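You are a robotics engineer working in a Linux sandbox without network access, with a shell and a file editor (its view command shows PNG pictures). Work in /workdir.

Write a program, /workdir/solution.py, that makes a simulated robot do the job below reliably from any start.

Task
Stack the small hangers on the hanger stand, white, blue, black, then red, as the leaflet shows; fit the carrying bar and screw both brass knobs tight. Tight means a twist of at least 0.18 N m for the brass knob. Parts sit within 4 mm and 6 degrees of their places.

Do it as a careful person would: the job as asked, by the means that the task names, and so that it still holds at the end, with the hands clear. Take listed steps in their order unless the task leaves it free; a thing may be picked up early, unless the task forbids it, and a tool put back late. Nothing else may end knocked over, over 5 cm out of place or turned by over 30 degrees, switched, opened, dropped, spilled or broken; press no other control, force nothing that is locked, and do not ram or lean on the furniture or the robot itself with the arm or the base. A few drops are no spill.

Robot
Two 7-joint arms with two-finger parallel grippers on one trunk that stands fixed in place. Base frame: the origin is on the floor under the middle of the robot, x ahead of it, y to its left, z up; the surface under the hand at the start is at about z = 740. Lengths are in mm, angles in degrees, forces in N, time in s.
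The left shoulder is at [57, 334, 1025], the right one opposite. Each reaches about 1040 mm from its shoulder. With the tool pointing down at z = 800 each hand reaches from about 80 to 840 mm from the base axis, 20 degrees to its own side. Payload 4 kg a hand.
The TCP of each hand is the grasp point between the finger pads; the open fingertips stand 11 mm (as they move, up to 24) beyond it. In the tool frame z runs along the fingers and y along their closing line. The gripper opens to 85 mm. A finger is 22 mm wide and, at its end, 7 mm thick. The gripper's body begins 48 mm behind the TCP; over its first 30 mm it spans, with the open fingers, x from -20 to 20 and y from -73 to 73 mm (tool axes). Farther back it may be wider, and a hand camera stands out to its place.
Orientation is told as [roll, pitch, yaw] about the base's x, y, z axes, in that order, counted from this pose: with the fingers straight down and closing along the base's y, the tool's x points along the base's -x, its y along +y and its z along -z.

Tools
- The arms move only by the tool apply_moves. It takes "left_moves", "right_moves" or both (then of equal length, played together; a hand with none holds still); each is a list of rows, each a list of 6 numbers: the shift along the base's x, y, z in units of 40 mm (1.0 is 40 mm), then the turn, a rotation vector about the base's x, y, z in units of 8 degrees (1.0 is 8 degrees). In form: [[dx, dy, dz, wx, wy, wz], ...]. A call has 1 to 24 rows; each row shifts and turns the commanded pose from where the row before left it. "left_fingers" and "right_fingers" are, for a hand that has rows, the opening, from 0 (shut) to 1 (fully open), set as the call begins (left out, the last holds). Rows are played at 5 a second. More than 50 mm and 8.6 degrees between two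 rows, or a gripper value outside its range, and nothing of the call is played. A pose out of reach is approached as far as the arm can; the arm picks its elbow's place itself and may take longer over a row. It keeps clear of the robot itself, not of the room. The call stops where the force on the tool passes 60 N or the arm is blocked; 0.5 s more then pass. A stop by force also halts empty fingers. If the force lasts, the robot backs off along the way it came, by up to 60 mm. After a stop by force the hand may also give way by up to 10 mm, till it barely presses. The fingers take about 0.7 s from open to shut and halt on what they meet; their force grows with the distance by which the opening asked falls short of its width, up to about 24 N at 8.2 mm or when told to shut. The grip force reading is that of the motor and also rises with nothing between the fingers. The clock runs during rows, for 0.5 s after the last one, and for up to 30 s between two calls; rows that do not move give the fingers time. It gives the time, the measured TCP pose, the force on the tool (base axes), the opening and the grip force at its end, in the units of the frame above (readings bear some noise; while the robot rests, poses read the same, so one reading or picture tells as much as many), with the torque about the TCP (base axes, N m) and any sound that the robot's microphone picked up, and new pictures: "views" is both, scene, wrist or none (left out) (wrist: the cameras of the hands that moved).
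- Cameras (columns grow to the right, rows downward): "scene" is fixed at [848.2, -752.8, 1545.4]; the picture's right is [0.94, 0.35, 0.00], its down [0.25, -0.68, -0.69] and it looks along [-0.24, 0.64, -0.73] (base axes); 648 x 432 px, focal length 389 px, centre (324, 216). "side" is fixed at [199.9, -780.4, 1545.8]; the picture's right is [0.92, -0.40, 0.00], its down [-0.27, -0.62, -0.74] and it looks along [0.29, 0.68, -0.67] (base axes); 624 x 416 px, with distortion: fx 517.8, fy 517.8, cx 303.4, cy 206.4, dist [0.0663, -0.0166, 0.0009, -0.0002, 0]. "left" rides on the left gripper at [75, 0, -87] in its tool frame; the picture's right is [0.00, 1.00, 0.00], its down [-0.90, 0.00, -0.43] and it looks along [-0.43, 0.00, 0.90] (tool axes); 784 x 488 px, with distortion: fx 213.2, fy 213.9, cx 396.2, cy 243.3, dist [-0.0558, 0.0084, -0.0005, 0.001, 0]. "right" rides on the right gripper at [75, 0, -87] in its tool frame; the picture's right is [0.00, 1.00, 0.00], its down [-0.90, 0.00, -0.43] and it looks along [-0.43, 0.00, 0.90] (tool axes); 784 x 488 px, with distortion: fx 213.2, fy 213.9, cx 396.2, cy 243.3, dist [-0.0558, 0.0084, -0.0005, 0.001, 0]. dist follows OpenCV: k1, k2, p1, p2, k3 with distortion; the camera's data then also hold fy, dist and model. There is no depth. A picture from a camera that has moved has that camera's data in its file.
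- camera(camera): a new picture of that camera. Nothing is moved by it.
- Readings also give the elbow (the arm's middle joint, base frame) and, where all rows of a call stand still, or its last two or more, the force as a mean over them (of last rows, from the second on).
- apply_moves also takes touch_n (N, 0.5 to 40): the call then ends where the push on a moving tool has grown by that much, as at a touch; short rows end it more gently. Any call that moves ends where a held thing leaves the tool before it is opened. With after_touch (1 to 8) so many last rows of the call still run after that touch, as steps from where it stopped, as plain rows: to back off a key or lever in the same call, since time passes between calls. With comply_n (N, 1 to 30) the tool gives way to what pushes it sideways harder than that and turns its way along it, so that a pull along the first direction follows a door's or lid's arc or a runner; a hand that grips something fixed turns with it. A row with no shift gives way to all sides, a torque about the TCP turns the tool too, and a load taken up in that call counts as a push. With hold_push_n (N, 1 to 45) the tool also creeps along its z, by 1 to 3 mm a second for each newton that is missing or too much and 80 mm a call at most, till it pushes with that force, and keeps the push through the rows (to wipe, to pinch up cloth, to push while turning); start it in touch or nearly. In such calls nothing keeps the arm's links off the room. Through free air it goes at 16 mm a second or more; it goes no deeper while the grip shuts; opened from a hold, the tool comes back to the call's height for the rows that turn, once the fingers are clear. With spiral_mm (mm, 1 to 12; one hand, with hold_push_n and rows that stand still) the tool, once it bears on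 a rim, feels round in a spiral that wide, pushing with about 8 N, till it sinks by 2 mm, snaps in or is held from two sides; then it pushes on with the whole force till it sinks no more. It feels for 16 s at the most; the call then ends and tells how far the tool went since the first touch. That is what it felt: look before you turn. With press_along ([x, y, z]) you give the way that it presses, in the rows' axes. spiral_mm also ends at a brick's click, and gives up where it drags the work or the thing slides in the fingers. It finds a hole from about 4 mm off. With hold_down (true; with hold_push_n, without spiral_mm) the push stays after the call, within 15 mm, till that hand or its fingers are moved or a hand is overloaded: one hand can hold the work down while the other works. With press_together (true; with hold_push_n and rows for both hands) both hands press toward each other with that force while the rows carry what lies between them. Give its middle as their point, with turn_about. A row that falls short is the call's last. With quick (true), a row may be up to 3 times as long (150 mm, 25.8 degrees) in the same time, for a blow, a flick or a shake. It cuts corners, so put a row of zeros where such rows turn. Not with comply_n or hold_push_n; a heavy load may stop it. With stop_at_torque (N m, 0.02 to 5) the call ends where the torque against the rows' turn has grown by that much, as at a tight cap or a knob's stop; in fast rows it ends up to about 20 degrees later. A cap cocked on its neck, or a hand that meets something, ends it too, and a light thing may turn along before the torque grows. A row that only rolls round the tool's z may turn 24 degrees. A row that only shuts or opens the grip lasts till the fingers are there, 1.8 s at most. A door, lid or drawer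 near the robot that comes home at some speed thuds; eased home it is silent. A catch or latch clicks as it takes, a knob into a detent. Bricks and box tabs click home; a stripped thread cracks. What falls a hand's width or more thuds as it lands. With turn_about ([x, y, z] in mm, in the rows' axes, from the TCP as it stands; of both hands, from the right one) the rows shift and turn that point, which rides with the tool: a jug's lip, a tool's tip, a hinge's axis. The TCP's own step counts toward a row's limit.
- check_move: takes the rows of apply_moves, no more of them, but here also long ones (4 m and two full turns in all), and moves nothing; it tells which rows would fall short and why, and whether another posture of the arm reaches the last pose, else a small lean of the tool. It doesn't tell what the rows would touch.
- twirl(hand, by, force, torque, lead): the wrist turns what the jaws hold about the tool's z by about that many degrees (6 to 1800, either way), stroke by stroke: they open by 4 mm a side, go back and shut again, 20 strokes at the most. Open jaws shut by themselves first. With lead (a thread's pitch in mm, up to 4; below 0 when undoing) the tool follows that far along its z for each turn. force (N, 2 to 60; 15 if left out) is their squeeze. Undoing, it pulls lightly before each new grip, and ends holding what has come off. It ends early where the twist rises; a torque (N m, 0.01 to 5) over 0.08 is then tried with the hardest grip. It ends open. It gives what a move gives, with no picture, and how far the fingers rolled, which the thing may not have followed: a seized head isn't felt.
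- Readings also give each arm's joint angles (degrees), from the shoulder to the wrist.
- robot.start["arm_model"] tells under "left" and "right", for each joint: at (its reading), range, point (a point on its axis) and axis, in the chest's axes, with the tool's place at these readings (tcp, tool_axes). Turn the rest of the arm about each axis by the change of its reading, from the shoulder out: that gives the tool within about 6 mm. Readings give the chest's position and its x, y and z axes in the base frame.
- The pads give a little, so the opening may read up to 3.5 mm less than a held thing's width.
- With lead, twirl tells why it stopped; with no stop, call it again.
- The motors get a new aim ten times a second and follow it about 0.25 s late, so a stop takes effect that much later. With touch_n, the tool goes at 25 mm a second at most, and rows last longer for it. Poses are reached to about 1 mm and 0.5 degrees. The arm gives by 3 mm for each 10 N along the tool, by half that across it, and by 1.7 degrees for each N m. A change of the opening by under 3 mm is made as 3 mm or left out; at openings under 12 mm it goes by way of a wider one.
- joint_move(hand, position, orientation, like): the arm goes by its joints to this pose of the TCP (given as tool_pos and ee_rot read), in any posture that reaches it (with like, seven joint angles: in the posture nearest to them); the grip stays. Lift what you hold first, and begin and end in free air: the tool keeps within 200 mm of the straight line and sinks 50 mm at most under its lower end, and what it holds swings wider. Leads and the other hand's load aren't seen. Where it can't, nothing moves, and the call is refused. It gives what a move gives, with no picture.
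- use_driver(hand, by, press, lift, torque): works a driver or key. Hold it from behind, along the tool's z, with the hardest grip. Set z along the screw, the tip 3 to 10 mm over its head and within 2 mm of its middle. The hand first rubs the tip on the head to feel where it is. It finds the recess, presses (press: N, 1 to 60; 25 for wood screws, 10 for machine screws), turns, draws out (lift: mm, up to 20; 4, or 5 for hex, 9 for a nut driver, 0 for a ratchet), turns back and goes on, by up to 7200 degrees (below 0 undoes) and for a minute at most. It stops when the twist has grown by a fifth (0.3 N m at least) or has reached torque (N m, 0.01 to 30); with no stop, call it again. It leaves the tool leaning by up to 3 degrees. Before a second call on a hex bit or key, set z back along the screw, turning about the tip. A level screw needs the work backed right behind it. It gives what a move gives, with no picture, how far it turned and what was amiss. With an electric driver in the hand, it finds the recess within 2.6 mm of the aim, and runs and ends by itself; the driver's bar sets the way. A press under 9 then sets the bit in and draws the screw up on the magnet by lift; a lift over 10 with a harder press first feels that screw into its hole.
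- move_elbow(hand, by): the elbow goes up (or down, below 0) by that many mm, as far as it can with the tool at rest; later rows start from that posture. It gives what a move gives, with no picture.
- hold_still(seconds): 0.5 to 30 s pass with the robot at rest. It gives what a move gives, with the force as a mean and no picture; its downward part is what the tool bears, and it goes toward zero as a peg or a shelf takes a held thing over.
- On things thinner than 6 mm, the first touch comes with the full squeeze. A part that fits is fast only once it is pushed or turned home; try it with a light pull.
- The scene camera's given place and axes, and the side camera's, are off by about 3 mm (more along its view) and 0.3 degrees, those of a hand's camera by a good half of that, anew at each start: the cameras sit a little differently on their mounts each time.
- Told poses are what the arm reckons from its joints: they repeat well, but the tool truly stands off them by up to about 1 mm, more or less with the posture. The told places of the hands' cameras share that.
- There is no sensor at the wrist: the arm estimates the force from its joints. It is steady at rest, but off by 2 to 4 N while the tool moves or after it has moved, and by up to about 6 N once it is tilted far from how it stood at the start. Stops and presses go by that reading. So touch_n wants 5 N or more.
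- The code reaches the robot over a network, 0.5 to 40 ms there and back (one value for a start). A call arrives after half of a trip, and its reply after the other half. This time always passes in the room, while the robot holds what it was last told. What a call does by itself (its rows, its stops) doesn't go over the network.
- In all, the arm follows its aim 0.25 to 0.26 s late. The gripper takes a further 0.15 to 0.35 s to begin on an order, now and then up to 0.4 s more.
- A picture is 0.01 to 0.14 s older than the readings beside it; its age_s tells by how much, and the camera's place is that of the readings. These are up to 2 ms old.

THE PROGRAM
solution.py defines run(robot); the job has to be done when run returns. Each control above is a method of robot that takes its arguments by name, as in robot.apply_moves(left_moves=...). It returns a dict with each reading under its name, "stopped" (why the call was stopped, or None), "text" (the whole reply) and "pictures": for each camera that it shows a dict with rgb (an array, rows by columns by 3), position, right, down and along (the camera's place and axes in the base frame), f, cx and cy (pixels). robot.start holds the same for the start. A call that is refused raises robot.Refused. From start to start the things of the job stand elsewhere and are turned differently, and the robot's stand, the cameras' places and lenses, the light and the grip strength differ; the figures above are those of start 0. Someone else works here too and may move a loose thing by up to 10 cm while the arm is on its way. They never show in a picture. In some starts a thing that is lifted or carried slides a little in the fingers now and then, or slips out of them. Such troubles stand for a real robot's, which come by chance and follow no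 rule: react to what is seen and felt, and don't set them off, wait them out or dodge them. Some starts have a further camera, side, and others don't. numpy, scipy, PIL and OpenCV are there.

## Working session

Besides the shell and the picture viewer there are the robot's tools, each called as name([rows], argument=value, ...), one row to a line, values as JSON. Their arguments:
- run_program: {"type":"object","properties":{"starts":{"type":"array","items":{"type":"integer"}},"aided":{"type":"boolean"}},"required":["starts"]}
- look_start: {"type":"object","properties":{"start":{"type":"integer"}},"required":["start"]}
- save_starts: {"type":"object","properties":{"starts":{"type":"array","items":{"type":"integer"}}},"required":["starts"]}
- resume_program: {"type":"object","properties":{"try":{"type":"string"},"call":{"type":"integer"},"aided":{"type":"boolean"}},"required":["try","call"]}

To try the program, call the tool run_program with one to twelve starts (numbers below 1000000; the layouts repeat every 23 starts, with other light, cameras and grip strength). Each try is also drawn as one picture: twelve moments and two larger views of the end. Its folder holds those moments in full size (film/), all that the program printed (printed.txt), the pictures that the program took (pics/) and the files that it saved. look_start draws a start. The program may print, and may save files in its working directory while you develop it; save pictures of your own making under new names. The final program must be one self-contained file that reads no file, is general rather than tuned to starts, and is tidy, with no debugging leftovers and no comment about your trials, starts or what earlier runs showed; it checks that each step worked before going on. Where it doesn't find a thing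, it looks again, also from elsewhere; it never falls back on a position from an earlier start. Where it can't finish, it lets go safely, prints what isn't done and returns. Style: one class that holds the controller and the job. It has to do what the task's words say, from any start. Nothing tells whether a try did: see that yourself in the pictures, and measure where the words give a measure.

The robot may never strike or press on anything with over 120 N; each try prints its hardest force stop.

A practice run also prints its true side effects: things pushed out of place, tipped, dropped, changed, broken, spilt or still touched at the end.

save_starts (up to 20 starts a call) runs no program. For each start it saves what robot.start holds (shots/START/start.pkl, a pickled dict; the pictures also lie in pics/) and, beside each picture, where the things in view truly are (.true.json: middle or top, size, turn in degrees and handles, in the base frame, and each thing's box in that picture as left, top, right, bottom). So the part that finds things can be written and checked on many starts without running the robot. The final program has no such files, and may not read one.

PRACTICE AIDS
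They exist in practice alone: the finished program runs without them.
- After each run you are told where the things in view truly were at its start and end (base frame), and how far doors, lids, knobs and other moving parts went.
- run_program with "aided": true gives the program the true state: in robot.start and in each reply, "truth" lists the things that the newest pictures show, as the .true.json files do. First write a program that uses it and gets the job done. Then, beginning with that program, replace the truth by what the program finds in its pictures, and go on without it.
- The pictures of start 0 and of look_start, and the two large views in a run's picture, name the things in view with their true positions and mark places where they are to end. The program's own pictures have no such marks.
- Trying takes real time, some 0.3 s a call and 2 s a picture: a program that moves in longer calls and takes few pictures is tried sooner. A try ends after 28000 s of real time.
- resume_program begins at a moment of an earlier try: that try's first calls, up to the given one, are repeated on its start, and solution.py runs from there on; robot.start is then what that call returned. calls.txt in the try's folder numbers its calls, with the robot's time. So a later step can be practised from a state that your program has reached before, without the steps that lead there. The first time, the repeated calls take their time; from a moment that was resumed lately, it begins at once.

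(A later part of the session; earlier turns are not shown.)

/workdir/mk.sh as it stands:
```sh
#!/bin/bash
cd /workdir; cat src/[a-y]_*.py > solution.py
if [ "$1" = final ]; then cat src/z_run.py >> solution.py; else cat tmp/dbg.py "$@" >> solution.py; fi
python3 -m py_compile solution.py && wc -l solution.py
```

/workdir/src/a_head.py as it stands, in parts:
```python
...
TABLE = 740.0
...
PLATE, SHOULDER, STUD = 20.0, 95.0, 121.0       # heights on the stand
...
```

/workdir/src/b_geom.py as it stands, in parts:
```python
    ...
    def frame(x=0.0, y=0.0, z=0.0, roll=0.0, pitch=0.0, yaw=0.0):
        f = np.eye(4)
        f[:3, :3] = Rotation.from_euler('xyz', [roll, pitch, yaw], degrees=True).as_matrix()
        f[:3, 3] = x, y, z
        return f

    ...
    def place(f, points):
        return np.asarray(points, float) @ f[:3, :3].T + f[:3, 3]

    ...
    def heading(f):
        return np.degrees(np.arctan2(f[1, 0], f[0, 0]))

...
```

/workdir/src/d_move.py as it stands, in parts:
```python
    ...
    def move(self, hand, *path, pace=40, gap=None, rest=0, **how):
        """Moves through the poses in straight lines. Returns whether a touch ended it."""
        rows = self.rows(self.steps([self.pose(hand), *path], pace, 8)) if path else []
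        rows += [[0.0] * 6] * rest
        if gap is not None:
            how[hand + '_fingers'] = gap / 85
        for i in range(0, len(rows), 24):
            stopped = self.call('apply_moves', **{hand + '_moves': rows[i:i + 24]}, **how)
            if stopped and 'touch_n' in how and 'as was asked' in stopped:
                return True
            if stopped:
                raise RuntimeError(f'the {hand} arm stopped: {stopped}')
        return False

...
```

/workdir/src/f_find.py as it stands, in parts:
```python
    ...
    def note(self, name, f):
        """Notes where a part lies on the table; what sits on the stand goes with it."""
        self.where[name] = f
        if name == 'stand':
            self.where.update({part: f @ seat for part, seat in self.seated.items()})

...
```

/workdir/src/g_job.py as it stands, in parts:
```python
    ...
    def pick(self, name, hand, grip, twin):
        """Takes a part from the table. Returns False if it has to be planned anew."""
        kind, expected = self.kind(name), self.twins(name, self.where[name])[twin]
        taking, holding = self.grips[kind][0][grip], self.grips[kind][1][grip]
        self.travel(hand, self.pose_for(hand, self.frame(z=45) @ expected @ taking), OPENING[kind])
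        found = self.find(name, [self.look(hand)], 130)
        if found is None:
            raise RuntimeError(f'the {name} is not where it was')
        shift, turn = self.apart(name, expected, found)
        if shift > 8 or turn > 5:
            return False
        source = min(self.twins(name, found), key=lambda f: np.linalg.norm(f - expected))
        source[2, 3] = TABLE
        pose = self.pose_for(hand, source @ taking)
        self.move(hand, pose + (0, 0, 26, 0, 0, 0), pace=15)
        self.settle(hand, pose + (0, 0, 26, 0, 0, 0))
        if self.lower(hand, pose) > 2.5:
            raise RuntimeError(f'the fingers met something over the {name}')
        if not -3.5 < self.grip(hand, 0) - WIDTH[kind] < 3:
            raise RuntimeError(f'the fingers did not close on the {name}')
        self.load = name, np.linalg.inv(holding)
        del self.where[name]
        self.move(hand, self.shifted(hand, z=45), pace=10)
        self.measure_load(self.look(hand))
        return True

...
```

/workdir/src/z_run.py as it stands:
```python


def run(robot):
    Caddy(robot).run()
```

```bash
cd /workdir; python3 - <<'E'
s=open('src/f_find.py').read()
s=s.replace('''        self.where[name] = f
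        if name == 'stand':
''','''        x, y, _ = self.place(f, (0, 0, SHOULDER if name == 'stand' else 0))
        self.where[name] = f = self.frame(x, y, TABLE, yaw=self.heading(f))
        if name == 'stand':
''')
open('src/f_find.py','w').write(s)
s=open('src/g_job.py').read()
s=s.replace("        source[2, 3] = TABLE\n","")
open('src/g_job.py','w').write(s)
E
(python3 tmp/t7.py $(seq 0 11) > tmp/o1.txt 2>&1 &  python3 tmp/t7.py $(seq 12 22) > tmp/o2.txt 2>&1; wait); cat tmp/o1.txt tmp/o2.txt | grep whi | cat -n | cut -c5-; ./mk.sh
```

```text
 1	   whi 2.1 l -45,49 r0 p0 y-156 | blu 0.0 l 0,-13 r0 p0 y0 | bla 0.9 l 45,49 r0 p-10 y-24 | red 0.1 r 0,-13 r0 p10 y0 | bar 2.3 r 0,0 r10 p20 y0 | fir 0.0 l 0,0 r0 p0 y0 | sec inf 4s
 2	   whi 0.8 l 0,-13 r0 p0 y0 | blu 0.0 l 0,-13 r0 p0 y0 | bla 0.1 r 0,-13 r0 p10 y0 | red 0.0 r 0,-13 r0 p0 y0 | bar 1.3 l 0,0 r-5 p20 y0 | fir 0.9 r 0,0 r0 p0 y0 | sec 0.0 l 0,0 r0 p0 y0 4s
 3	   whi 0.9 l 0,-13 r0 p0 y0 | blu 0.0 l 0,-13 r0 p0 y180 | bla 0.3 l 0,-13 r0 p-10 y0 | red 0.0 r 0,-13 r0 p0 y0 | bar 0.9 l -25,0 r5 p-10 y-0 | fir 0.0 r 0,0 r0 p0 y0 | sec 0.2 l 0,0 r0 p0 y0 5s
 4	   whi 1.2 l 0,-13 r0 p10 y180 | blu 0.0 l 0,-13 r0 p0 y0 | bla 0.6 l 0,-13 r0 p-10 y180 | red 0.1 r 0,-13 r0 p10 y0 | bar 2.3 l 0,0 r10 p-20 y-0 | fir 0.2 l 0,0 r0 p0 y0 | sec 0.0 r 0,0 r0 p0 y0 5s
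 5	   whi 0.9 r 0,-13 r0 p0 y0 | blu 0.0 l 0,-13 r0 p0 y180 | bla 0.4 l 0,-13 r0 p-10 y0 | red 0.0 r 0,-13 r0 p0 y0 | bar 2.9 r -50,0 r-5 p-28 y0 | fir 0.0 r 0,0 r0 p0 y0 | sec 0.0 l 0,0 r0 p0 y0 4s
 6	   whi 1.2 r 25,-13 r0 p-10 y0 | blu 3.3 l 65,40 r0 p-28 y-24 | bla 0.2 r 0,-13 r0 p0 y180 | red 0.0 r 0,-13 r0 p0 y0 | bar 1.6 r 50,0 r-5 p-20 y-0 | fir 0.0 l 0,0 r0 p0 y0 | sec 0.1 r 0,0 r0 p0 y0 4s
 7	   whi 1.4 r 0,-13 r0 p20 y0 | blu 0.0 l 0,-13 r0 p0 y180 | bla 0.2 l 0,-13 r0 p0 y180 | red 0.5 r 0,-13 r0 p20 y0 | bar 4.3 l -50,0 r-10 p28 y-0 | fir 0.0 l 0,0 r0 p0 y0 | sec 0.5 l 0,0 r0 p0 y0 4s
 8	   whi 2.4 r 50,-13 r0 p-10 y0 | blu 0.0 l 0,-13 r0 p0 y180 | bla 0.5 l -25,-13 r0 p-10 y180 | red 0.1 r 0,-13 r0 p10 y0 | bar inf | fir inf | sec 0.0 l 0,0 r0 p0 y0 4s
 9	   whi 0.8 r 0,-13 r0 p0 y180 | blu 0.1 l 0,-13 r0 p0 y180 | bla 0.9 l -45,49 r0 p0 y-156 | red 0.0 r 0,-13 r0 p0 y180 | bar 3.3 l 0,0 r10 p-20 y-0 | fir 0.4 r 0,0 r0 p0 y0 | sec 1.3 l 0,0 r0 p0 y0 4s
10	   whi 0.8 r 0,-13 r0 p0 y0 | blu 0.0 l 0,-13 r0 p0 y180 | bla 0.0 l 0,-13 r0 p0 y180 | red 0.0 r 0,-13 r0 p0 y0 | bar 0.7 l -25,0 r0 p-20 y0 | fir 0.0 l 0,0 r0 p0 y0 | sec 0.8 l 0,0 r0 p0 y0 4s
11	   whi 1.2 l 0,-13 r0 p20 y180 | blu 0.4 l 0,-13 r0 p10 y180 | bla 0.1 r 0,-13 r0 p0 y180 | red 0.0 r 0,-13 r0 p0 y0 | bar inf | fir 0.0 l 0,0 r0 p0 y0 | sec inf 4s
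12	   whi 1.0 r 0,-13 r0 p0 y0 | blu 0.0 l 0,-13 r0 p0 y180 | bla 0.4 l 0,-13 r0 p0 y180 | red 0.0 r 0,-13 r0 p0 y0 | bar 2.3 r 50,0 r5 p28 y0 | fir 0.0 r 0,0 r0 p0 y0 | sec 0.0 l 0,0 r0 p0 y0 4s
13	   whi 1.8 l 45,49 r0 p10 y156 | blu 0.8 l 45,49 r0 p0 y-24 | bla 1.2 l 45,49 r0 p-10 y156 | red 1.4 r -45,49 r0 p10 y-156 | bar inf | fir 1.4 r 0,0 r0 p0 y0 | sec 1.0 l 0,0 r0 p0 y0 4s
14	   whi 1.1 l 0,-13 r0 p10 y0 | blu 0.0 l 0,-13 r0 p0 y180 | bla 0.1 l 0,-13 r0 p0 y180 | red 0.1 r 0,-13 r0 p10 y0 | bar 2.7 r 50,0 r5 p28 y0 | fir 0.0 r 0,0 r0 p0 y0 | sec 1.3 l 0,0 r0 p0 y0 5s
15	   whi 1.6 r -25,-13 r0 p-10 y180 | blu 0.0 l 0,-13 r0 p0 y0 | bla 0.2 l 0,-13 r0 p0 y180 | red 0.0 r 0,-13 r0 p0 y0 | bar 0.9 l 0,0 r5 p-20 y0 | fir 0.7 l 0,0 r0 p0 y0 | sec 0.0 r 0,0 r0 p0 y0 5s
16	   whi 1.8 r 45,49 r0 p-10 y-24 | blu 0.0 l 0,-13 r0 p0 y180 | bla 0.2 l 0,-13 r0 p0 y180 | red 0.0 r 0,-13 r0 p0 y180 | bar 2.2 l -50,0 r5 p-28 y-0 | fir 0.0 r 0,0 r0 p0 y0 | sec inf 4s
17	   whi 1.3 r 0,-13 r0 p10 y0 | blu 0.0 l 0,-13 r0 p0 y180 | bla 1.0 r 0,-13 r0 p10 y0 | red 0.0 r 0,-13 r0 p0 y0 | bar 1.0 r -50,0 r-5 p-10 y0 | fir 0.0 r 0,0 r0 p0 y0 | sec 0.0 r 0,0 r0 p0 y0 4s
18	   whi 1.1 r 0,-13 r0 p10 y0 | blu 0.3 l 0,-13 r0 p0 y0 | bla 0.8 r 0,-13 r0 p0 y0 | red 0.3 r 25,-13 r0 p0 y0 | bar inf | fir 0.0 l 0,0 r0 p0 y0 | sec inf 4s
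19	   whi 1.3 r 25,-13 r0 p-10 y0 | blu 0.4 l 0,-13 r0 p10 y180 | bla 0.2 l 0,-13 r0 p10 y180 | red 0.0 r 0,-13 r0 p0 y0 | bar 2.0 r -25,0 r-5 p-20 y-0 | fir inf | sec 0.0 r 0,0 r0 p0 y0 4s
20	   whi 1.4 l 0,-13 r0 p0 y0 | blu 0.0 l 0,-13 r0 p0 y0 | bla 0.3 l 0,-13 r0 p-10 y0 | red 0.0 r 0,-13 r0 p0 y0 | bar 0.6 l 0,0 r0 p-20 y0 | fir 0.1 r 0,0 r0 p0 y0 | sec 0.0 l 0,0 r0 p0 y0 4s
21	   whi 0.9 l 0,-13 r0 p0 y0 | blu 0.0 l 0,-13 r0 p0 y180 | bla 0.7 l 0,-13 r0 p-10 y180 | red 0.0 r 0,-13 r0 p0 y0 | bar 1.4 l 25,0 r5 p-20 y0 | fir 0.0 r 0,0 r0 p0 y0 | sec 0.1 l 0,0 r0 p0 y0 4s
22	   whi 0.9 r 0,-13 r0 p0 y0 | blu 0.1 l 0,-13 r0 p10 y180 | bla 1.1 l 0,-13 r0 p0 y180 | red 0.0 r 0,-13 r0 p0 y0 | bar inf | fir 0.0 r 0,0 r0 p0 y0 | sec 0.0 l 0,0 r0 p0 y0 4s
23	   whi 1.6 l -45,49 r0 p0 y24 | blu 0.0 l 0,-13 r0 p0 y0 | bla 1.1 l -45,49 r0 p-10 y-156 | red 0.0 r 0,-13 r0 p0 y0 | bar 1.9 r -50,0 r-5 p-20 y-0 | fir 0.2 r 0,0 r0 p0 y0 | sec 0.7 l 0,0 r0 p0 y0 4s
1075 solution.py
```

run_program(starts=[9], aided=true)

```text
start 9: the program ran to its end; ended at 304 s after 194 calls; force stops 0; side effects: caddy knob1 is still touched; picture: runs/014_start9/film.png
truly, at the start (base frame, mm): hanger stand middle [584.0, 58.0, 800.0], turned -88.0 degrees; small hanger middle [538.0, -279.0, 745.0], turned 72.0 degrees; small hanger middle [804.0, 370.0, 745.0], turned -88.0 degrees; small hanger middle [536.0, 394.0, 745.0], turned 87.0 degrees; small hanger middle [752.0, -237.0, 745.0], turned -90.0 degrees; carrying bar middle [768.0, 72.0, 746.0], turned -76.0 degrees; brass knob middle [468.0, -30.0, 751.0], turned 54.0 degrees; brass knob middle [475.0, 118.0, 751.0], turned -13.0 degrees
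truly, at the end (base frame, mm): hanger stand middle [583.0, 58.0, 800.0], turned -88.0 degrees; small hanger middle [616.0, 59.0, 765.0], turned -88.0 degrees; small hanger middle [617.0, 58.0, 775.0], turned -88.0 degrees; small hanger middle [615.0, 58.0, 785.0], turned -88.0 degrees; small hanger middle [616.0, 59.0, 795.0], turned -87.0 degrees; carrying bar middle [555.0, 57.0, 841.0], turned -88.0 degrees; brass knob middle [468.0, -30.0, 751.0], turned 54.0 degrees; brass knob middle [551.0, 177.0, 886.0], turned 7.0 degrees; drying rod middle [544.0, -608.0, 763.0], turned -90.0 degrees; drying rod middle [578.0, -608.0, 763.0], turned -90.0 degrees
EXC RuntimeError('the first knob does not go on its stud')
seated 5 wall 676.0 elbow gap 264 cpu 27
```

```bash
cd /workdir; cut -c1-215 runs/014_start9/log.txt | sed -n '/INSTALL white/,/INSTALL blue/p' | sed 's/apply_moves/am/'; echo ...;  cut -c1-215 runs/014_start9/log.txt | sed -n '/INSTALL first/,$p' | sed 's/apply_moves/am/' | head -50
```

```text
[12 t18] INSTALL white
[12 t18] PICK white right [  0.  -13.   25.5   0.    0.    0. ]
[13 t26]    . am right 24 [ 608.6 -301.3  810.3    0.3   -0.1   72.4] F [ 0.4 -0.4  0.2] Tz 0.01 gap 28.5 0.1 q7 -106.2 -111 el [ 362.9 -303.9 1314.9]   
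[14 t27]    . am right 1 [ 608.5 -301.5  810.7    0.2   -0.1   72.5] F [ 0.2 -0.3  0.1] Tz 0.02 gap 28.5 0.0 q7 -106.2 -111 el [ 362.9 -303.9 1314.9]   
[14 t27]  match hanger [ 596. -300.  740.    0.    0.   72.] 0.80
[14 t27]  fit find white [9] [ 596.  -299.6  741.1    0.     0.1   72.2] d [-1.5 -1.4  1.1  0.   0.1 -0. ] n385 sh0.94 err [ 0.4 -2.1  1.1] 0.2 tilt 0
[14 t27]  fit find white [9] [ 596.  -299.6  741.1    0.     0.1   72.2] d [0.4 0.1 1.1 0.  0.1 0.2] n385 sh0.94 err [ 0.4 -2.1  1.1] 0.2 tilt 0
[15 t28]    . am right 2 [ 608.1 -303.5  791.3   -0.2    0.1   71.9] F [0.5 0.  0.6] Tz 0.02 gap 28.5 0.1 q7 -106.5 -112 el [ 370. -302. 1307.]   
[16 t29]    . am right 2 [ 608.9 -303.4  791.9    0.1   -0.1   72.4] F [-0.1  1.   0.1] Tz -0.01 gap 28.5 0.1 q7 -105.9 -111 el [ 371.1 -304.1 1307. ]   
[17 t30]    . am right 2 [ 607.9 -304.3  791.1    0.1   -0.1   72.4] F [-0.1 -0.9 -0.1] Tz -0.07 gap 28.5 0.0 q7 -105.8 -111 el [ 371.1 -304.1 1307. ]   
[18 t31]    . am right 2 [ 608.8 -303.2  792.4    0.    -0.1   71.9] F [ 0.   0.3 -0.4] Tz -0.04 gap 28.5 0.1 q7 -106.3 -111 el [ 370.9 -302.9 1307. ]   
[19 t32]    . am right 2 [ 608.1 -303.1  791.    -0.3    0.1   72.3] F [ 0.  -0.8 -0.6] Tz -0.06 gap 28.5 0.0 q7 -106.2 -111 el [ 369.9 -301.9 1308. ]   
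[19 t32] LOWER right [ 608.4 -303.6  765.5    0.     0.  -287.8]
[20 t34]    . am right 8 [ 607.7 -303.8  765.9   -0.2    0.1   72.2] F [ 0.7 -0.3  0.2] Tz -0.04 gap 28.5 0.0 q7 -105.8 -111 el [ 382.  -301.1 1293.9]   
[20 t34] lower -> 0.39999999999997726
[21 t36]    . am right 5 [ 607.9 -304.1  765.9    0.3   -0.1   72.2] F [-0.6 -0.3 -0.2] Tz -0.02 gap 6.7 33.7 q7 -105.5 -111 el [ 383.  -303.  1292.8]   
[22 t37]    . am right 5 [ 607.9 -304.   811.1    0.2   -0.1   72.2] F [-0.2 -0.9 -0.3] Tz -0.12 gap 6.7 33.8 q7 -105.6 -111 el [ 362.  -303.1 1315.8]   
[23 t38]    . am right 1 [ 608.1 -304.   810.7    0.2   -0.1   72.2] F [-0.4 -0.9 -0.5] Tz -0.14 gap 6.7 33.8 q7 -105.6 -111 el [ 363.  -302.9 1316. ]   
[23 t38]  fit measure_load white [10] [ 595.9 -299.2  785.4    0.     0.8   72.3] d [ 0.8 -0.   0.2 -0.2  0.9  0.1] n271 sh0.94 err [ 0.3 -1.8  0.4] 0.3 tilt 0
[23 t38] AIM right [ 0.  0. 20.  0.  0.  0.]
[24 t44]    . am right 24 [634.3 -11.7 951.9   0.2  -1.1 -96.5] F [ 0.4 -1.2 -1. ] Tz -0.15 gap 6.7 33.8 q7 43.7 54 el [ 396.  -211.1 1249. ]   
[25 t45]    . am right 2 [635.5   1.2 957.8   0.1  -0.8 -88.5] F [-0.5 -0.4 -1. ] Tz -0.09 gap 6.7 33.5 q7 51.9 61 el [ 398. -199. 1239.]   
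[26 t46]    . am right 1 [635.3   1.4 958.3   0.1  -0.8 -88.5] F [-0.4 -0.6 -0.9] Tz -0.1 gap 6.7 33.6 q7 51.9 61 el [ 396.9 -199.  1240. ]   
[26 t46]  fit measure_load white [11] [648.2   0.4 933.3  -0.2   0.2 -88.3] d [ 0.2 -0.1  0.3 -0.1  0.1  0. ] n193 sh0.68 err [-0.3  1.2  1. ] -0.3 tilt 1
[26 t46]  match stand [554.  60. 740.   0.   0. -87.] 0.73
[26 t46]  fit find stand [11] [555.7  56.7 739.6   0.   -0.  -88. ] d [-0.7 -0.3 -0.4  0.  -0.  -0.1] n234 sh0.73 err [-0.3 -0.3 -0.4] 0.0 tilt 0
[26 t46]  fit find stand [11] [555.7  56.9 739.8   0.   -0.  -87.9] d [ 3.2  1.6 -0.2  0.  -0.  -0.9] n235 sh0.74 err [-0.3 -0.1 -0.2] 0.1 tilt 0
[27 t48]    . am right 6 [542.7  57.6 898.6   0.2  -1.  -88. ] F [ 0.4 -0.9 -1.7] Tz -0.02 gap 6.7 33.3 q7 36.0 52 el [ 372.8 -196.  1271. ]   
[28 t49]    . am right 1 [542.9  57.4 898.1   0.2  -1.  -88. ] F [ 0.4 -0.9 -1.6] Tz -0.03 gap 6.7 33.7 q7 36.0 52 el [ 374.1 -194.9 1271. ]   
[28 t49]  fit measure_load white [12] [555.9  56.4 873.   -0.1  -0.1 -87.8] d [-0.   0.1 -0.1  0.  -0.1  0. ] n229 sh0.81 err [-0.6  0.8  0.9] 0.2 tilt 1
[28 t49]  fit aim stand [12] [555.6  56.5 739.2  -0.    0.  -88.1] d [ 0.4 -0.1 -0.8 -0.   0.  -0.2] n155 sh0.68 err [-0.4 -0.6 -0.8] -0.1 tilt 0
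[28 t49]  fit aim stand [11, 12] [555.6  56.6 739.2  -0.1   0.  -88.1] d [ 0.3 -0.1 -0.8 -0.1  0.  -0.2] n389 sh0.71 err [-0.4 -0.5 -0.8] -0.1 tilt 0
[29 t51]    . am right 2 [542.9  57.4 898.2   0.2  -1.  -88. ] F [ 0.6 -0.8 -1.7] Tz -0.02 gap 6.7 33.5 q7 36.0 52 el [ 374.1 -194.9 1271. ]   
[30 t52]    . am right 2 [542.5  57.4 898.    0.5  -0.6 -88.5] F [ 0.8 -0.5 -1.2] Tz -0.02 gap 6.7 33.6 q7 35.3 52 el [ 372.9 -197.9 1273.2]   
[31 t52]    . am right 2 [542.6  57.7 898.    0.1  -1.  -88. ] F [ 0.1  0.1 -1.8] Tz -0.04 gap 6.7 34.3 q7 36.0 52 el [ 374.1 -195.  1270.8]   
[32 t53]    . am right 2 [542.4  57.3 897.7   0.4  -0.6 -88.5] F [-0.1 -0.8 -1.8] Tz 0.02 gap 6.7 33.8 q7 35.4 52 el [ 373.2 -198.  1273. ]   
[32 t53] THREAD_ON right [ 0.  0. 20.  0.  0.  0.]
[32 t53] LOWER right [542.6  57.5 840.1   0.3  -0.9 -88.3]
[33 t57]    . am right 16 [542.6  57.5 840.7   0.4  -1.4 -88.4] F [ 0.8 -0.6 -0.2] Tz 0.01 gap 6.7 33.5 q7 33.8 51 el [ 385.1 -188.9 1251.8]   
[33 t57] lower -> 0.6158871710184712
[34 t58]    . am right 1 [542.6  57.6 841.    0.4  -1.3 -88.4] F [ 0.7 -0.7 -0.1] Tz 0.02 gap 6.7 33.8 q7 33.8 51 el [ 385.1 -188.9 1251.8]   
[34 t58]  fit measure_load white [13] [555.7  56.5 816.    0.1  -0.3 -88.2] d [-0.  -0.   0.   0.   0.1  0.1] n258 sh0.91 err [-0.8  0.4  1.1] -0.2 tilt 1
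[34 t58] LOWER right [542.6  57.5 784.6   0.3  -1.  -88.3]
[35 t62]    . am right 16 [542.6  57.7 785.7   0.1  -0.4 -88.4] F [-0.2 -0.4  2.6] Tz -0.14 gap 6.7 33.8 q7 32.9 52 el [ 398.9 -185.9 1229. ]   
[35 t62] lower -> 1.1429660515665319
[36 t63]    . am right 1 [542.9  58.1 785.6   0.1  -0.4 -88.4] F [ 0.1 -0.2  3.1] Tz -0.11 gap 6.7 33.2 q7 32.9 52 el [ 399. -185. 1228.]   
[36 t63]  fit measure_load white [14] [555.9  57.5 760.6   0.    0.7 -88.2] d [-0.2  0.   0.2  0.2  0.2 -0. ] n267 sh0.94 err [-0.6  0.3  0.7] -0.2 tilt 0
[36 t63] thread_on -> True
[37 t66]    . am right 5 [542.2  57.6 783.6   0.4  -0.8 -88.4] F [-0.9 -0.4  1. ] Tz -0.3 gap 28.0 0.1 q7 32.4 52 el [ 398.  -184.  1229.3]   
[38 t67]    . am right 5 [542.4  57.6 854.9   0.4  -0.8 -88.4] F [ 0.1 -0.1 -0.9] Tz -0.15 gap 28.0 0.1 q7 33.8 52 el [ 383.9 -193.9 1257. ]   
[39 t68]    . am right 1 [542.5  57.6 855.1   0.4  -0.8 -88.4] F [-0.1 -0.1 -0.9] Tz -0.15 gap 28.0 0.1 q7 33.8 52 el [ 383.9 -193.9 1257. ]   
[39 t68] CONFIRM white [ 0.  0. 20.  0.  0.  0.] [{'f': 213.2, 'cx': 396.2, 'cy': 243.3, 'fy': 213.9, 'dist': array([-0.1,  0. , -0. ,  0. ,  0. ]), 'tool': array([[ -0. ,   1. ,   0. , 542.5],
       [  1. ,   0. ,  -0. ,  57.6],
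       [ -0. ,   0. ,  -1. , 855.1],
       [  0. ,   0. ,   0. ,   1. ]]), 'frame': array([[  1. ,   0. ,   0. , 537.4],
       [  0. ,  -0.9,  -0.4, 134.3],
       [  0. ,   0.4,  -0.9, 942.5],
       [  0. ,   0. ,   0. ,   1. ]]), 'free': array([[0, 0, 0, ..., 0, 0, 0],
       [0, 0, 0, ..., 0, 0, 0],
       [0, 0, 0, ..., 0, 0, 0],
       ...,
       [0, 0, 0, ..., 0, 0, 0],
       [0, 0, 0, ..., 0, 0, 0],
       [0, 0, 0, ..., 0, 0, 0]], shape=(488, 784), dtype=uint8), 'rgb': array([[[1.1, 1.1, 1.1],
        [1.1, 1.1, 1.1],
        [1.1, 1.1, 1.1],
        ...,
        [0.9, 0.9, 0.8],
        [0.9, 0.9, 0.9],
        [0.9, 0.9, 0.9]],

       [[1.1, 1.1, 1.1],
        [1.1, 1.1, 1.1],
        [1.1, 1.1, 1.1],
        ...,
        [0.9, 0.9, 0.9],
        [0.9, 0.9, 0.9],
        [0.9, 0.9, 0.9]],

       [[1.1, 1.1, 1.1],
        [1.1, 1.1, 1.1],
        [1.1, 1.1, 1.1],
        ...,
        [0.9, 0.9, 0.9],
        [0.9, 0.9, 0.9],
        [0.9, 0.9, 0.9]],

       ...,

       [[0.7, 0.7, 0.7],
        [0.7, 0.7, 0.7],
        [0.7, 0.7, 0.7],
        ...,
        [0.5, 0.5, 0.6],
        [0.5, 0.5, 0.6],
        [0.5, 0.5, 0.5]],

       [[0.7, 0.7, 0.7],
        [0.7, 0.7, 0.7],
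        [0.7, 0.7, 0.7],
        ...,
        [0.6, 0.6, 0.7],
        [0.6, 0.5, 0.6],
        [0.5, 0.5, 0.6]],

       [[0.7, 0.7, 0.7],
        [0.7, 0.7, 0.7],
        [0.7, 0.7, 0.7],
        ...,
        [0.7, 0.7, 0.8],
        [0.6, 0.6, 0.7],
        [0.6, 0.5, 0.7]]], shape=(488, 784, 3), dtype=float32), 'tone': array([[[ -1.4,  -0.1,   0.1],
        [ -1.4,  -0.1,   0.1],
        [ -1.4,  -0.1,   0.1],
        ...,
        [-11.8,  -0.3,   0.3],
        [-11.8,  -0.3,   0.3],
        [-11.8,  -0.3,   0.3]],

       [[ -1.4,  -0.1,   0. ],
        [ -1.4,  -0.1,   0.1],
        [ -1.4,  -0.1,   0.1],
        ...,
        [-11.8,  -0.3,   0.3],
        [-11.8,  -0.3,   0.3],
        [-11.8,  -0.3,   0.3]],

       [[ -1.4,  -0. ,   0. ],
        [ -1.4,  -0. ,   0. ],
        [ -1.4,  -0.1,   0.1],
        ...,
        [-11.8,  -0.3,   0.3],
        [-11.8,  -0.3,   0.3],
        [-11.8,  -0.3,   0.3]],

       ...,

       [[ -1.4,  -0. ,   0.1],
        [ -1.4,  -0. ,   0.1],
        [ -1.3,  -0. ,   0.1],
        ...,
        [-11.8,  -0.3,   0.3],
        [-11.8,  -0.3,   0.3],
        [-11.8,  -0.3,   0.3]],

       [[ -1.4,  -0.1,   0.1],
        [ -1.3,  -0.1,   0.1],
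        [ -1.1,  -0.1,   0.2],
        ...,
        [-11.8,  -0.3,   0.3],
        [-11.8,  -0.3,   0.3],
        [-11.8,  -0.3,   0.3]],

       [[ -1.2,  -0.1,   0.2],
        [ -1.1,  -0.1,   0.2],
        [ -0.8,  -0.1,   0.2],
        ...,
        [-11.8,  -0.3,   0.3],
        [-11.8,  -0.3,   0.3],
        [-11.8,  -0.3,   0.3]]], shape=(270, 480, 3), dtype=float32), 'weight': array([[0., 0., 0., ..., 0., 0., 0.],
       [0., 0., 0., ..., 0., 0., 0.],
       [0., 0., 0., ..., 0., 0., 0.],
       ...,
       [0., 0., 0., ..., 0., 0., 0.],
       [0., 0., 0., ..., 0., 0., 0.],
       [0., 0., 0., ..., 0., 0., 0.]], shape=(270, 480)), 'id': 15}]
[39 t68]  fit confirm white [15] [555.4  57.7 761.9  -0.2   0.6 -88.3] d [-1.2 -0.3  1.9 -0.2  0.6 -0.2] n374 sh0.91 err [-1.1  0.5  1.7] -0.3 tilt 0
[39 t68] confirm -> True
[39 t68] INSTALL blue
...
[142 t236] INSTALL first knob
[142 t236] PICK first knob left [ 0.  0. 27.  0.  0.  0.]
[143 t242]    . am left 24 [484.7 114.1 858.4   0.1  -3.3  91.2] F [ 2.   0.2 -1.1] Tz 0.0 gap 44.0 0.0 q7 38.9 58 el [ 321.1  290.  1352. ]   
[144 t244]    . am left 6 [473.2 117.  812.8   0.4   0.   59.8] F [ 1.4  0.1 -1.2] Tz 0.03 gap 44.0 0.1 q7 63.8 93 el [ 350.   316.1 1330.1]   
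[145 t245]    . am left 1 [473.4 117.3 813.1   0.4   0.   59.9] F [ 1.2  0.1 -1.2] Tz 0.06 gap 44.0 0.1 q7 63.8 93 el [ 350.1  317.1 1329.9]   
[145 t245]  match knob [476. 120. 740.   0.   0.   0.] 0.99
[145 t245]  fit find first knob [44] [476.3 119.2 739.9   0.   -0.   -0. ] d [ 2.   2.7 -0.1  0.  -0.  -0.1] n31 sh0.51 err [ 1.3  1.2 -0.1] 0.0 tilt 0
[145 t245]  fit find first knob [44] [476.3 119.2 739.9  -0.   -0.   -0.1] d [ 0.3 -0.8 -0.1 -0.  -0.  -0.1] n31 sh0.51 err [ 1.3  1.2 -0.1] 0.0 tilt 0
[146 t246]    . am left 2 [475.7 119.5 793.   -0.2   0.2  59.9] F [ 1.5  1.4 -0.7] Tz 0.0 gap 44.0 0.1 q7 62.8 93 el [ 358.1  314.  1320.8]   
[147 t247]    . am left 2 [476.4 118.8 792.5  -0.2   0.2  59.9] F [ 1.3  1.1 -1.6] Tz -0.04 gap 44.0 0.1 q7 62.8 93 el [ 359.1  312.9 1321. ]   
[148 t248]    . am left 2 [476.4 119.6 792.6   0.2  -0.4  59.9] F [ 1.2  0.2 -1.7] Tz 0.12 gap 44.0 0.0 q7 62.4 92 el [ 358.9  310.1 1320. ]   
[149 t248]    . am left 2 [476.8 119.1 794.   -0.2   0.2  59.9] F [ 2.2  0.2 -1.4] Tz 0.05 gap 44.0 0.2 q7 63.0 93 el [ 357.9  314.  1320.9]   
[150 t249]    . am left 2 [475.7 119.4 792.4   0.1  -0.2  60.3] F [ 2.7 -0.5 -1.6] Tz 0.16 gap 44.0 0.1 q7 62.2 92 el [ 358.1  311.  1321.1]   
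[150 t249] LOWER left [ 476.3  119.2  767.     0.     0.  -300.1]
[151 t251]    . am left 8 [476.4 118.9 767.3   0.2  -0.2  59.8] F [2.5 1.  1. ] Tz 0.08 gap 44.0 0.1 q7 61.1 93 el [ 371.   303.  1306.9]   
[151 t251] lower -> 0.2999999999999545
[152 t253]    . am left 5 [476.5 118.9 767.5   0.1  -0.2  59.8] F [2.4 1.  1. ] Tz 0.08 gap 27.5 33.6 q7 61.1 93 el [ 371.   303.  1306.9]   
[153 t255]    . am left 5 [476.7 119.2 812.7   0.1  -0.2  59.8] F [ 2.8  0.3 -3.2] Tz -0.02 gap 27.5 33.9 q7 64.0 93 el [ 349.1  316.1 1330.1]   
[154 t256]    . am left 1 [476.5 119.2 812.3   0.2  -0.2  59.8] F [ 2.7  0.2 -3.3] Tz -0.03 gap 27.5 33.9 q7 64.0 93 el [ 349.8  316.1 1330.1]   
[154 t256]  fit measure_load first knob [45] [476.6 119.5 785.3   0.2  -0.1  59.8] d [ 0.2 -0.1  0.  -0.   0.1 -0. ] n27 sh0.54 err [1.6 1.4 0.3] 0.0 tilt 0
[154 t256] AIM left [-122.    0.  108.    0.    0.  165.]
[155 t258]    . am left 7 [449.7 140.8 960.6  -0.4   0.   76.8] F [ 2.8 -0.1 -2.5] Tz -0.05 gap 27.5 33.6 q7 59.3 77 el [ 246.   344.1 1402. ]   
[156 t258]    . am left 1 [449.6 140.6 960.2  -0.4   0.   76.7] F [ 2.8 -0.1 -2.6] Tz -0.05 gap 27.5 33.8 q7 59.3 77 el [ 247.   344.  1401.9]   
[156 t258]  fit measure_load first knob [46] [449.9 140.7 933.3  -0.4   0.2  76.7] d [ 0.  -0.   0.  -0.   0.1 -0. ] n27 sh0.54 err [0.8 1.8 0.3] 0.0 tilt 0
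[156 t258]  match stand [608. 111. 740.   0.   0.  93.] 0.44
[156 t258]  fit find stand [46] [557.8  55.  739.8   0.    0.  -87.8] d [ 2.1  2.4 -0.2  0.   0.   0.2] n132 sh0.87 err [ 1.7 -1.9 -0.2] 0.2 tilt 0
[156 t258]  fit find stand [46] [609.8 105.4 739.8   0.    0.   96.2] d [-5.7 -1.5 -0.2  0.   0.   3.2] n87 sh0.22 err [-2.1 44.3 -0.2] 4.2 tilt 0
[157 t261]    . am left 6 [553.1 177.7 898.9   0.2   0.1  77.2] F [ 0.9  1.3 -1.5] Tz 0.01 gap 27.5 33.6 q7 65.3 85 el [ 332.8  356.1 1344. ]   
[158 t261]    . am left 1 [552.8 177.4 899.1   0.2   0.1  77.2] F [ 0.8  1.3 -1.5] Tz 0.02 gap 27.5 33.4 q7 65.3 85 el [ 332.8  355.  1343.9]   
[158 t261]  fit measure_load first knob [47] [553.2 178.1 872.2   0.2   0.3  77.2] d [ 0.6 -0.2  0.1 -0.   0.  -0. ] n23 sh0.45 err [1.2 2.2 0.2] 0.0 tilt 0
[158 t261]  fit aim stand [47] [556.4  54.8 740.    0.   -0.  -88. ] d [ 0.1 -1.4  0.   0.  -0.  -0.1] n81 sh0.99 err [ 0.4 -2.2  0. ] 0.0 tilt 0
[158 t261]  fit aim stand [46, 47] [556.9  54.5 741.3   0.   -0.  -87.6] d [ 0.4 -0.8  1.3  0.  -0.   0.2] n216 sh0.89 err [ 0.9 -2.3  1.3] 0.4 tilt 0
[159 t263]    . am left 2 [552.1 175.2 900.   -0.1  -0.3  77.7] F [ 2.7  0.3 -2.4] Tz -0.02 gap 27.5 33.9 q7 64.2 84 el [ 331.1  351.9 1346. ]   
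[160 t264]    . am left 2 [550.6 175.2 899.9  -0.1  -0.3  77.2] F [ 2.9  0.2 -2.5] Tz 0.01 gap 27.5 33.9 q7 64.6 85 el [ 331.   352.9 1346. ]   
[161 t264]    . am left 2 [551.6 175.8 899.4   0.2   0.1  77.2] F [ 2.3  0.  -2.4] Tz 0.03 gap 27.5 33.9 q7 65.1 85 el [ 332.   355.  1344.9]   
[162 t265]    . am left 2 [551.1 175.9 900.5  -0.1  -0.3  77.7] F [ 1.2 -0.1 -2.5] Tz 0.06 gap 27.5 33.6 q7 64.3 84 el [ 331.1  352.9 1346. ]   
[162 t265] LOWER left [ 551.4  175.6  878.9    0.    -0.2 -282.6]
[163 t267]    . am left 7 [551.7 175.8 888.5   0.   -0.3  77.2] F [1.9 0.2 1. ] Tz 0.21 gap 27.5 33.5 q7 64.3 85 el [ 336.1  352.1 1341.9] stopped in row 6 (left hand): the force on the tool changed by as m
[163 t267] lower -> 9.632494022060541
[164 t268]    . am left 2 [552.2 175.3 903.   -0.1  -0.3  77.2] F [ 1.7  0.9 -3.8] Tz -0.04 gap 27.5 34.2 q7 64.9 85 el [ 329.9  352.9 1347. ]   
[164 t268] AIM left [-122.    0.  108.    0.    0.  165.]
[165 t270]    . am left 6 [449.7 137.4 959.6   0.1  -0.3  77.2] F [ 3.4  0.9 -1.3] Tz -0.12 gap 27.5 33.8 q7 58.0 76 el [ 251.1  341.1 1400.1]   
[166 t270]    . am left 1 [450.1 137.5 959.4   0.1  -0.3  77.3] F [ 3.4  0.9 -1.3] Tz -0.11 gap 27.5 33.6 q7 58.0 76 el [ 251.   340.9 1399.2]   
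[166 t270]  fit measure_load first knob [48] [450.3 137.9 932.5   0.1  -0.1  77.3] d [-0.6  0.1 -0.   0.   0.   0. ] n28 sh0.54 err [0.3 1.8 0.5] 0.0 tilt 0
[166 t270]  match stand [608. 111. 740.   0.   0.  93.] 0.44
[166 t270]  fit find stand [48] [557.9  55.6 740.    0.   -0.  -87.8] d [-1.   1.   0.   0.  -0.  -0.2] n136 sh0.88 err [ 1.9 -1.3  0. ] 0.2 tilt 0
[166 t270]  fit find stand [48] [609.6 108.4 739.7   0.   -0.   96.2] d [-2.7 -1.4 -0.3  0.  -0.   3.2] n83 sh0.21 err [-2.3 47.4 -0.3] 4.2 tilt 0
[167 t272]    . am left 6 [552.8 177.4 900.    0.1  -0.3  77.2] F [ 0.  -0.3 -1.6] Tz 0.12 gap 27.5 34.1 q7 65.4 85 el [ 331.1  351.9 1346.1]   
[168 t273]    . am left 1 [552.7 177.3 900.3   0.1  -0.3  77.3] F [ 0.1 -0.3 -1.6] Tz 0.11 gap 27.5 33.8 q7 65.4 85 el [ 331.1  351.9 1346.1]   
[168 t273]  fit measure_load first knob [49] [553.2 178.1 873.4   0.1  -0.1  77.3] d [ 0.5 -0.2  0.  -0.   0.  -0. ] n25 sh0.48 err [1.3 2.1 0.4] 0.0 tilt 0
```

```bash
cd /workdir; ls; ls src tmp runs | head -120; cat mk.sh; wc -l src/*
```

```text
__pycache__
mk.sh
pics
runs
shots
solution.py
src
start0
tmp
runs:
003_start0
004_start0
005_start0
006_start0
007_start0
008_start0
009_start0
010_start0
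011_start0
012_start0
012_start1
012_start10
012_start11
012_start12
012_start13
012_start14
012_start15
012_start16
012_start17
012_start18
012_start19
012_start2
012_start20
012_start21
012_start22
012_start3
012_start4
012_start5
012_start6
012_start7
012_start8
012_start9
013_start12
013_start13
013_start14
013_start15
013_start16
013_start17
013_start18
013_start19
013_start20
013_start21
013_start22
014_start9

src:
a_head.py
a_init.py
b_geom.py
c_see.py
d_move.py
e_plan.py
f_find.py
g_job.py
z_run.py

tmp:
a.png
b.png
ba0.pkl
ba12.pkl
base.py
col.py
dbg.py
kin.py
m1.py
m2.py
m3.py
o1.txt
o2.txt
off.py
sheet.py
sheet0.png
sheet1.png
sheet2.png
sheet3.png
t1.py
t2.py
t3.py
t4.py
t5.py
t6.py
t7.py
truth.py
v_b0.png
v_b1.png
v_k0.png
v_k1.png
v_p0.png
v_p1.png
v_p2.png
v_p3.png
v_s0.png
v_s1.png
v_s2.png
v_w0.png
v_w1.png
v_w2.png
v_w3.png
v_w4.png
vis.py
#!/bin/bash
cd /workdir; cat src/[a-y]_*.py > solution.py
if [ "$1" = final ]; then cat src/z_run.py >> solution.py; else cat tmp/dbg.py "$@" >> solution.py; fi
python3 -m py_compile solution.py && wc -l solution.py
   49 src/a_head.py
   18 src/a_init.py
  102 src/b_geom.py
  236 src/c_see.py
  164 src/d_move.py
  118 src/e_plan.py
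   98 src/f_find.py
  240 src/g_job.py
    4 src/z_run.py
 1029 total
```

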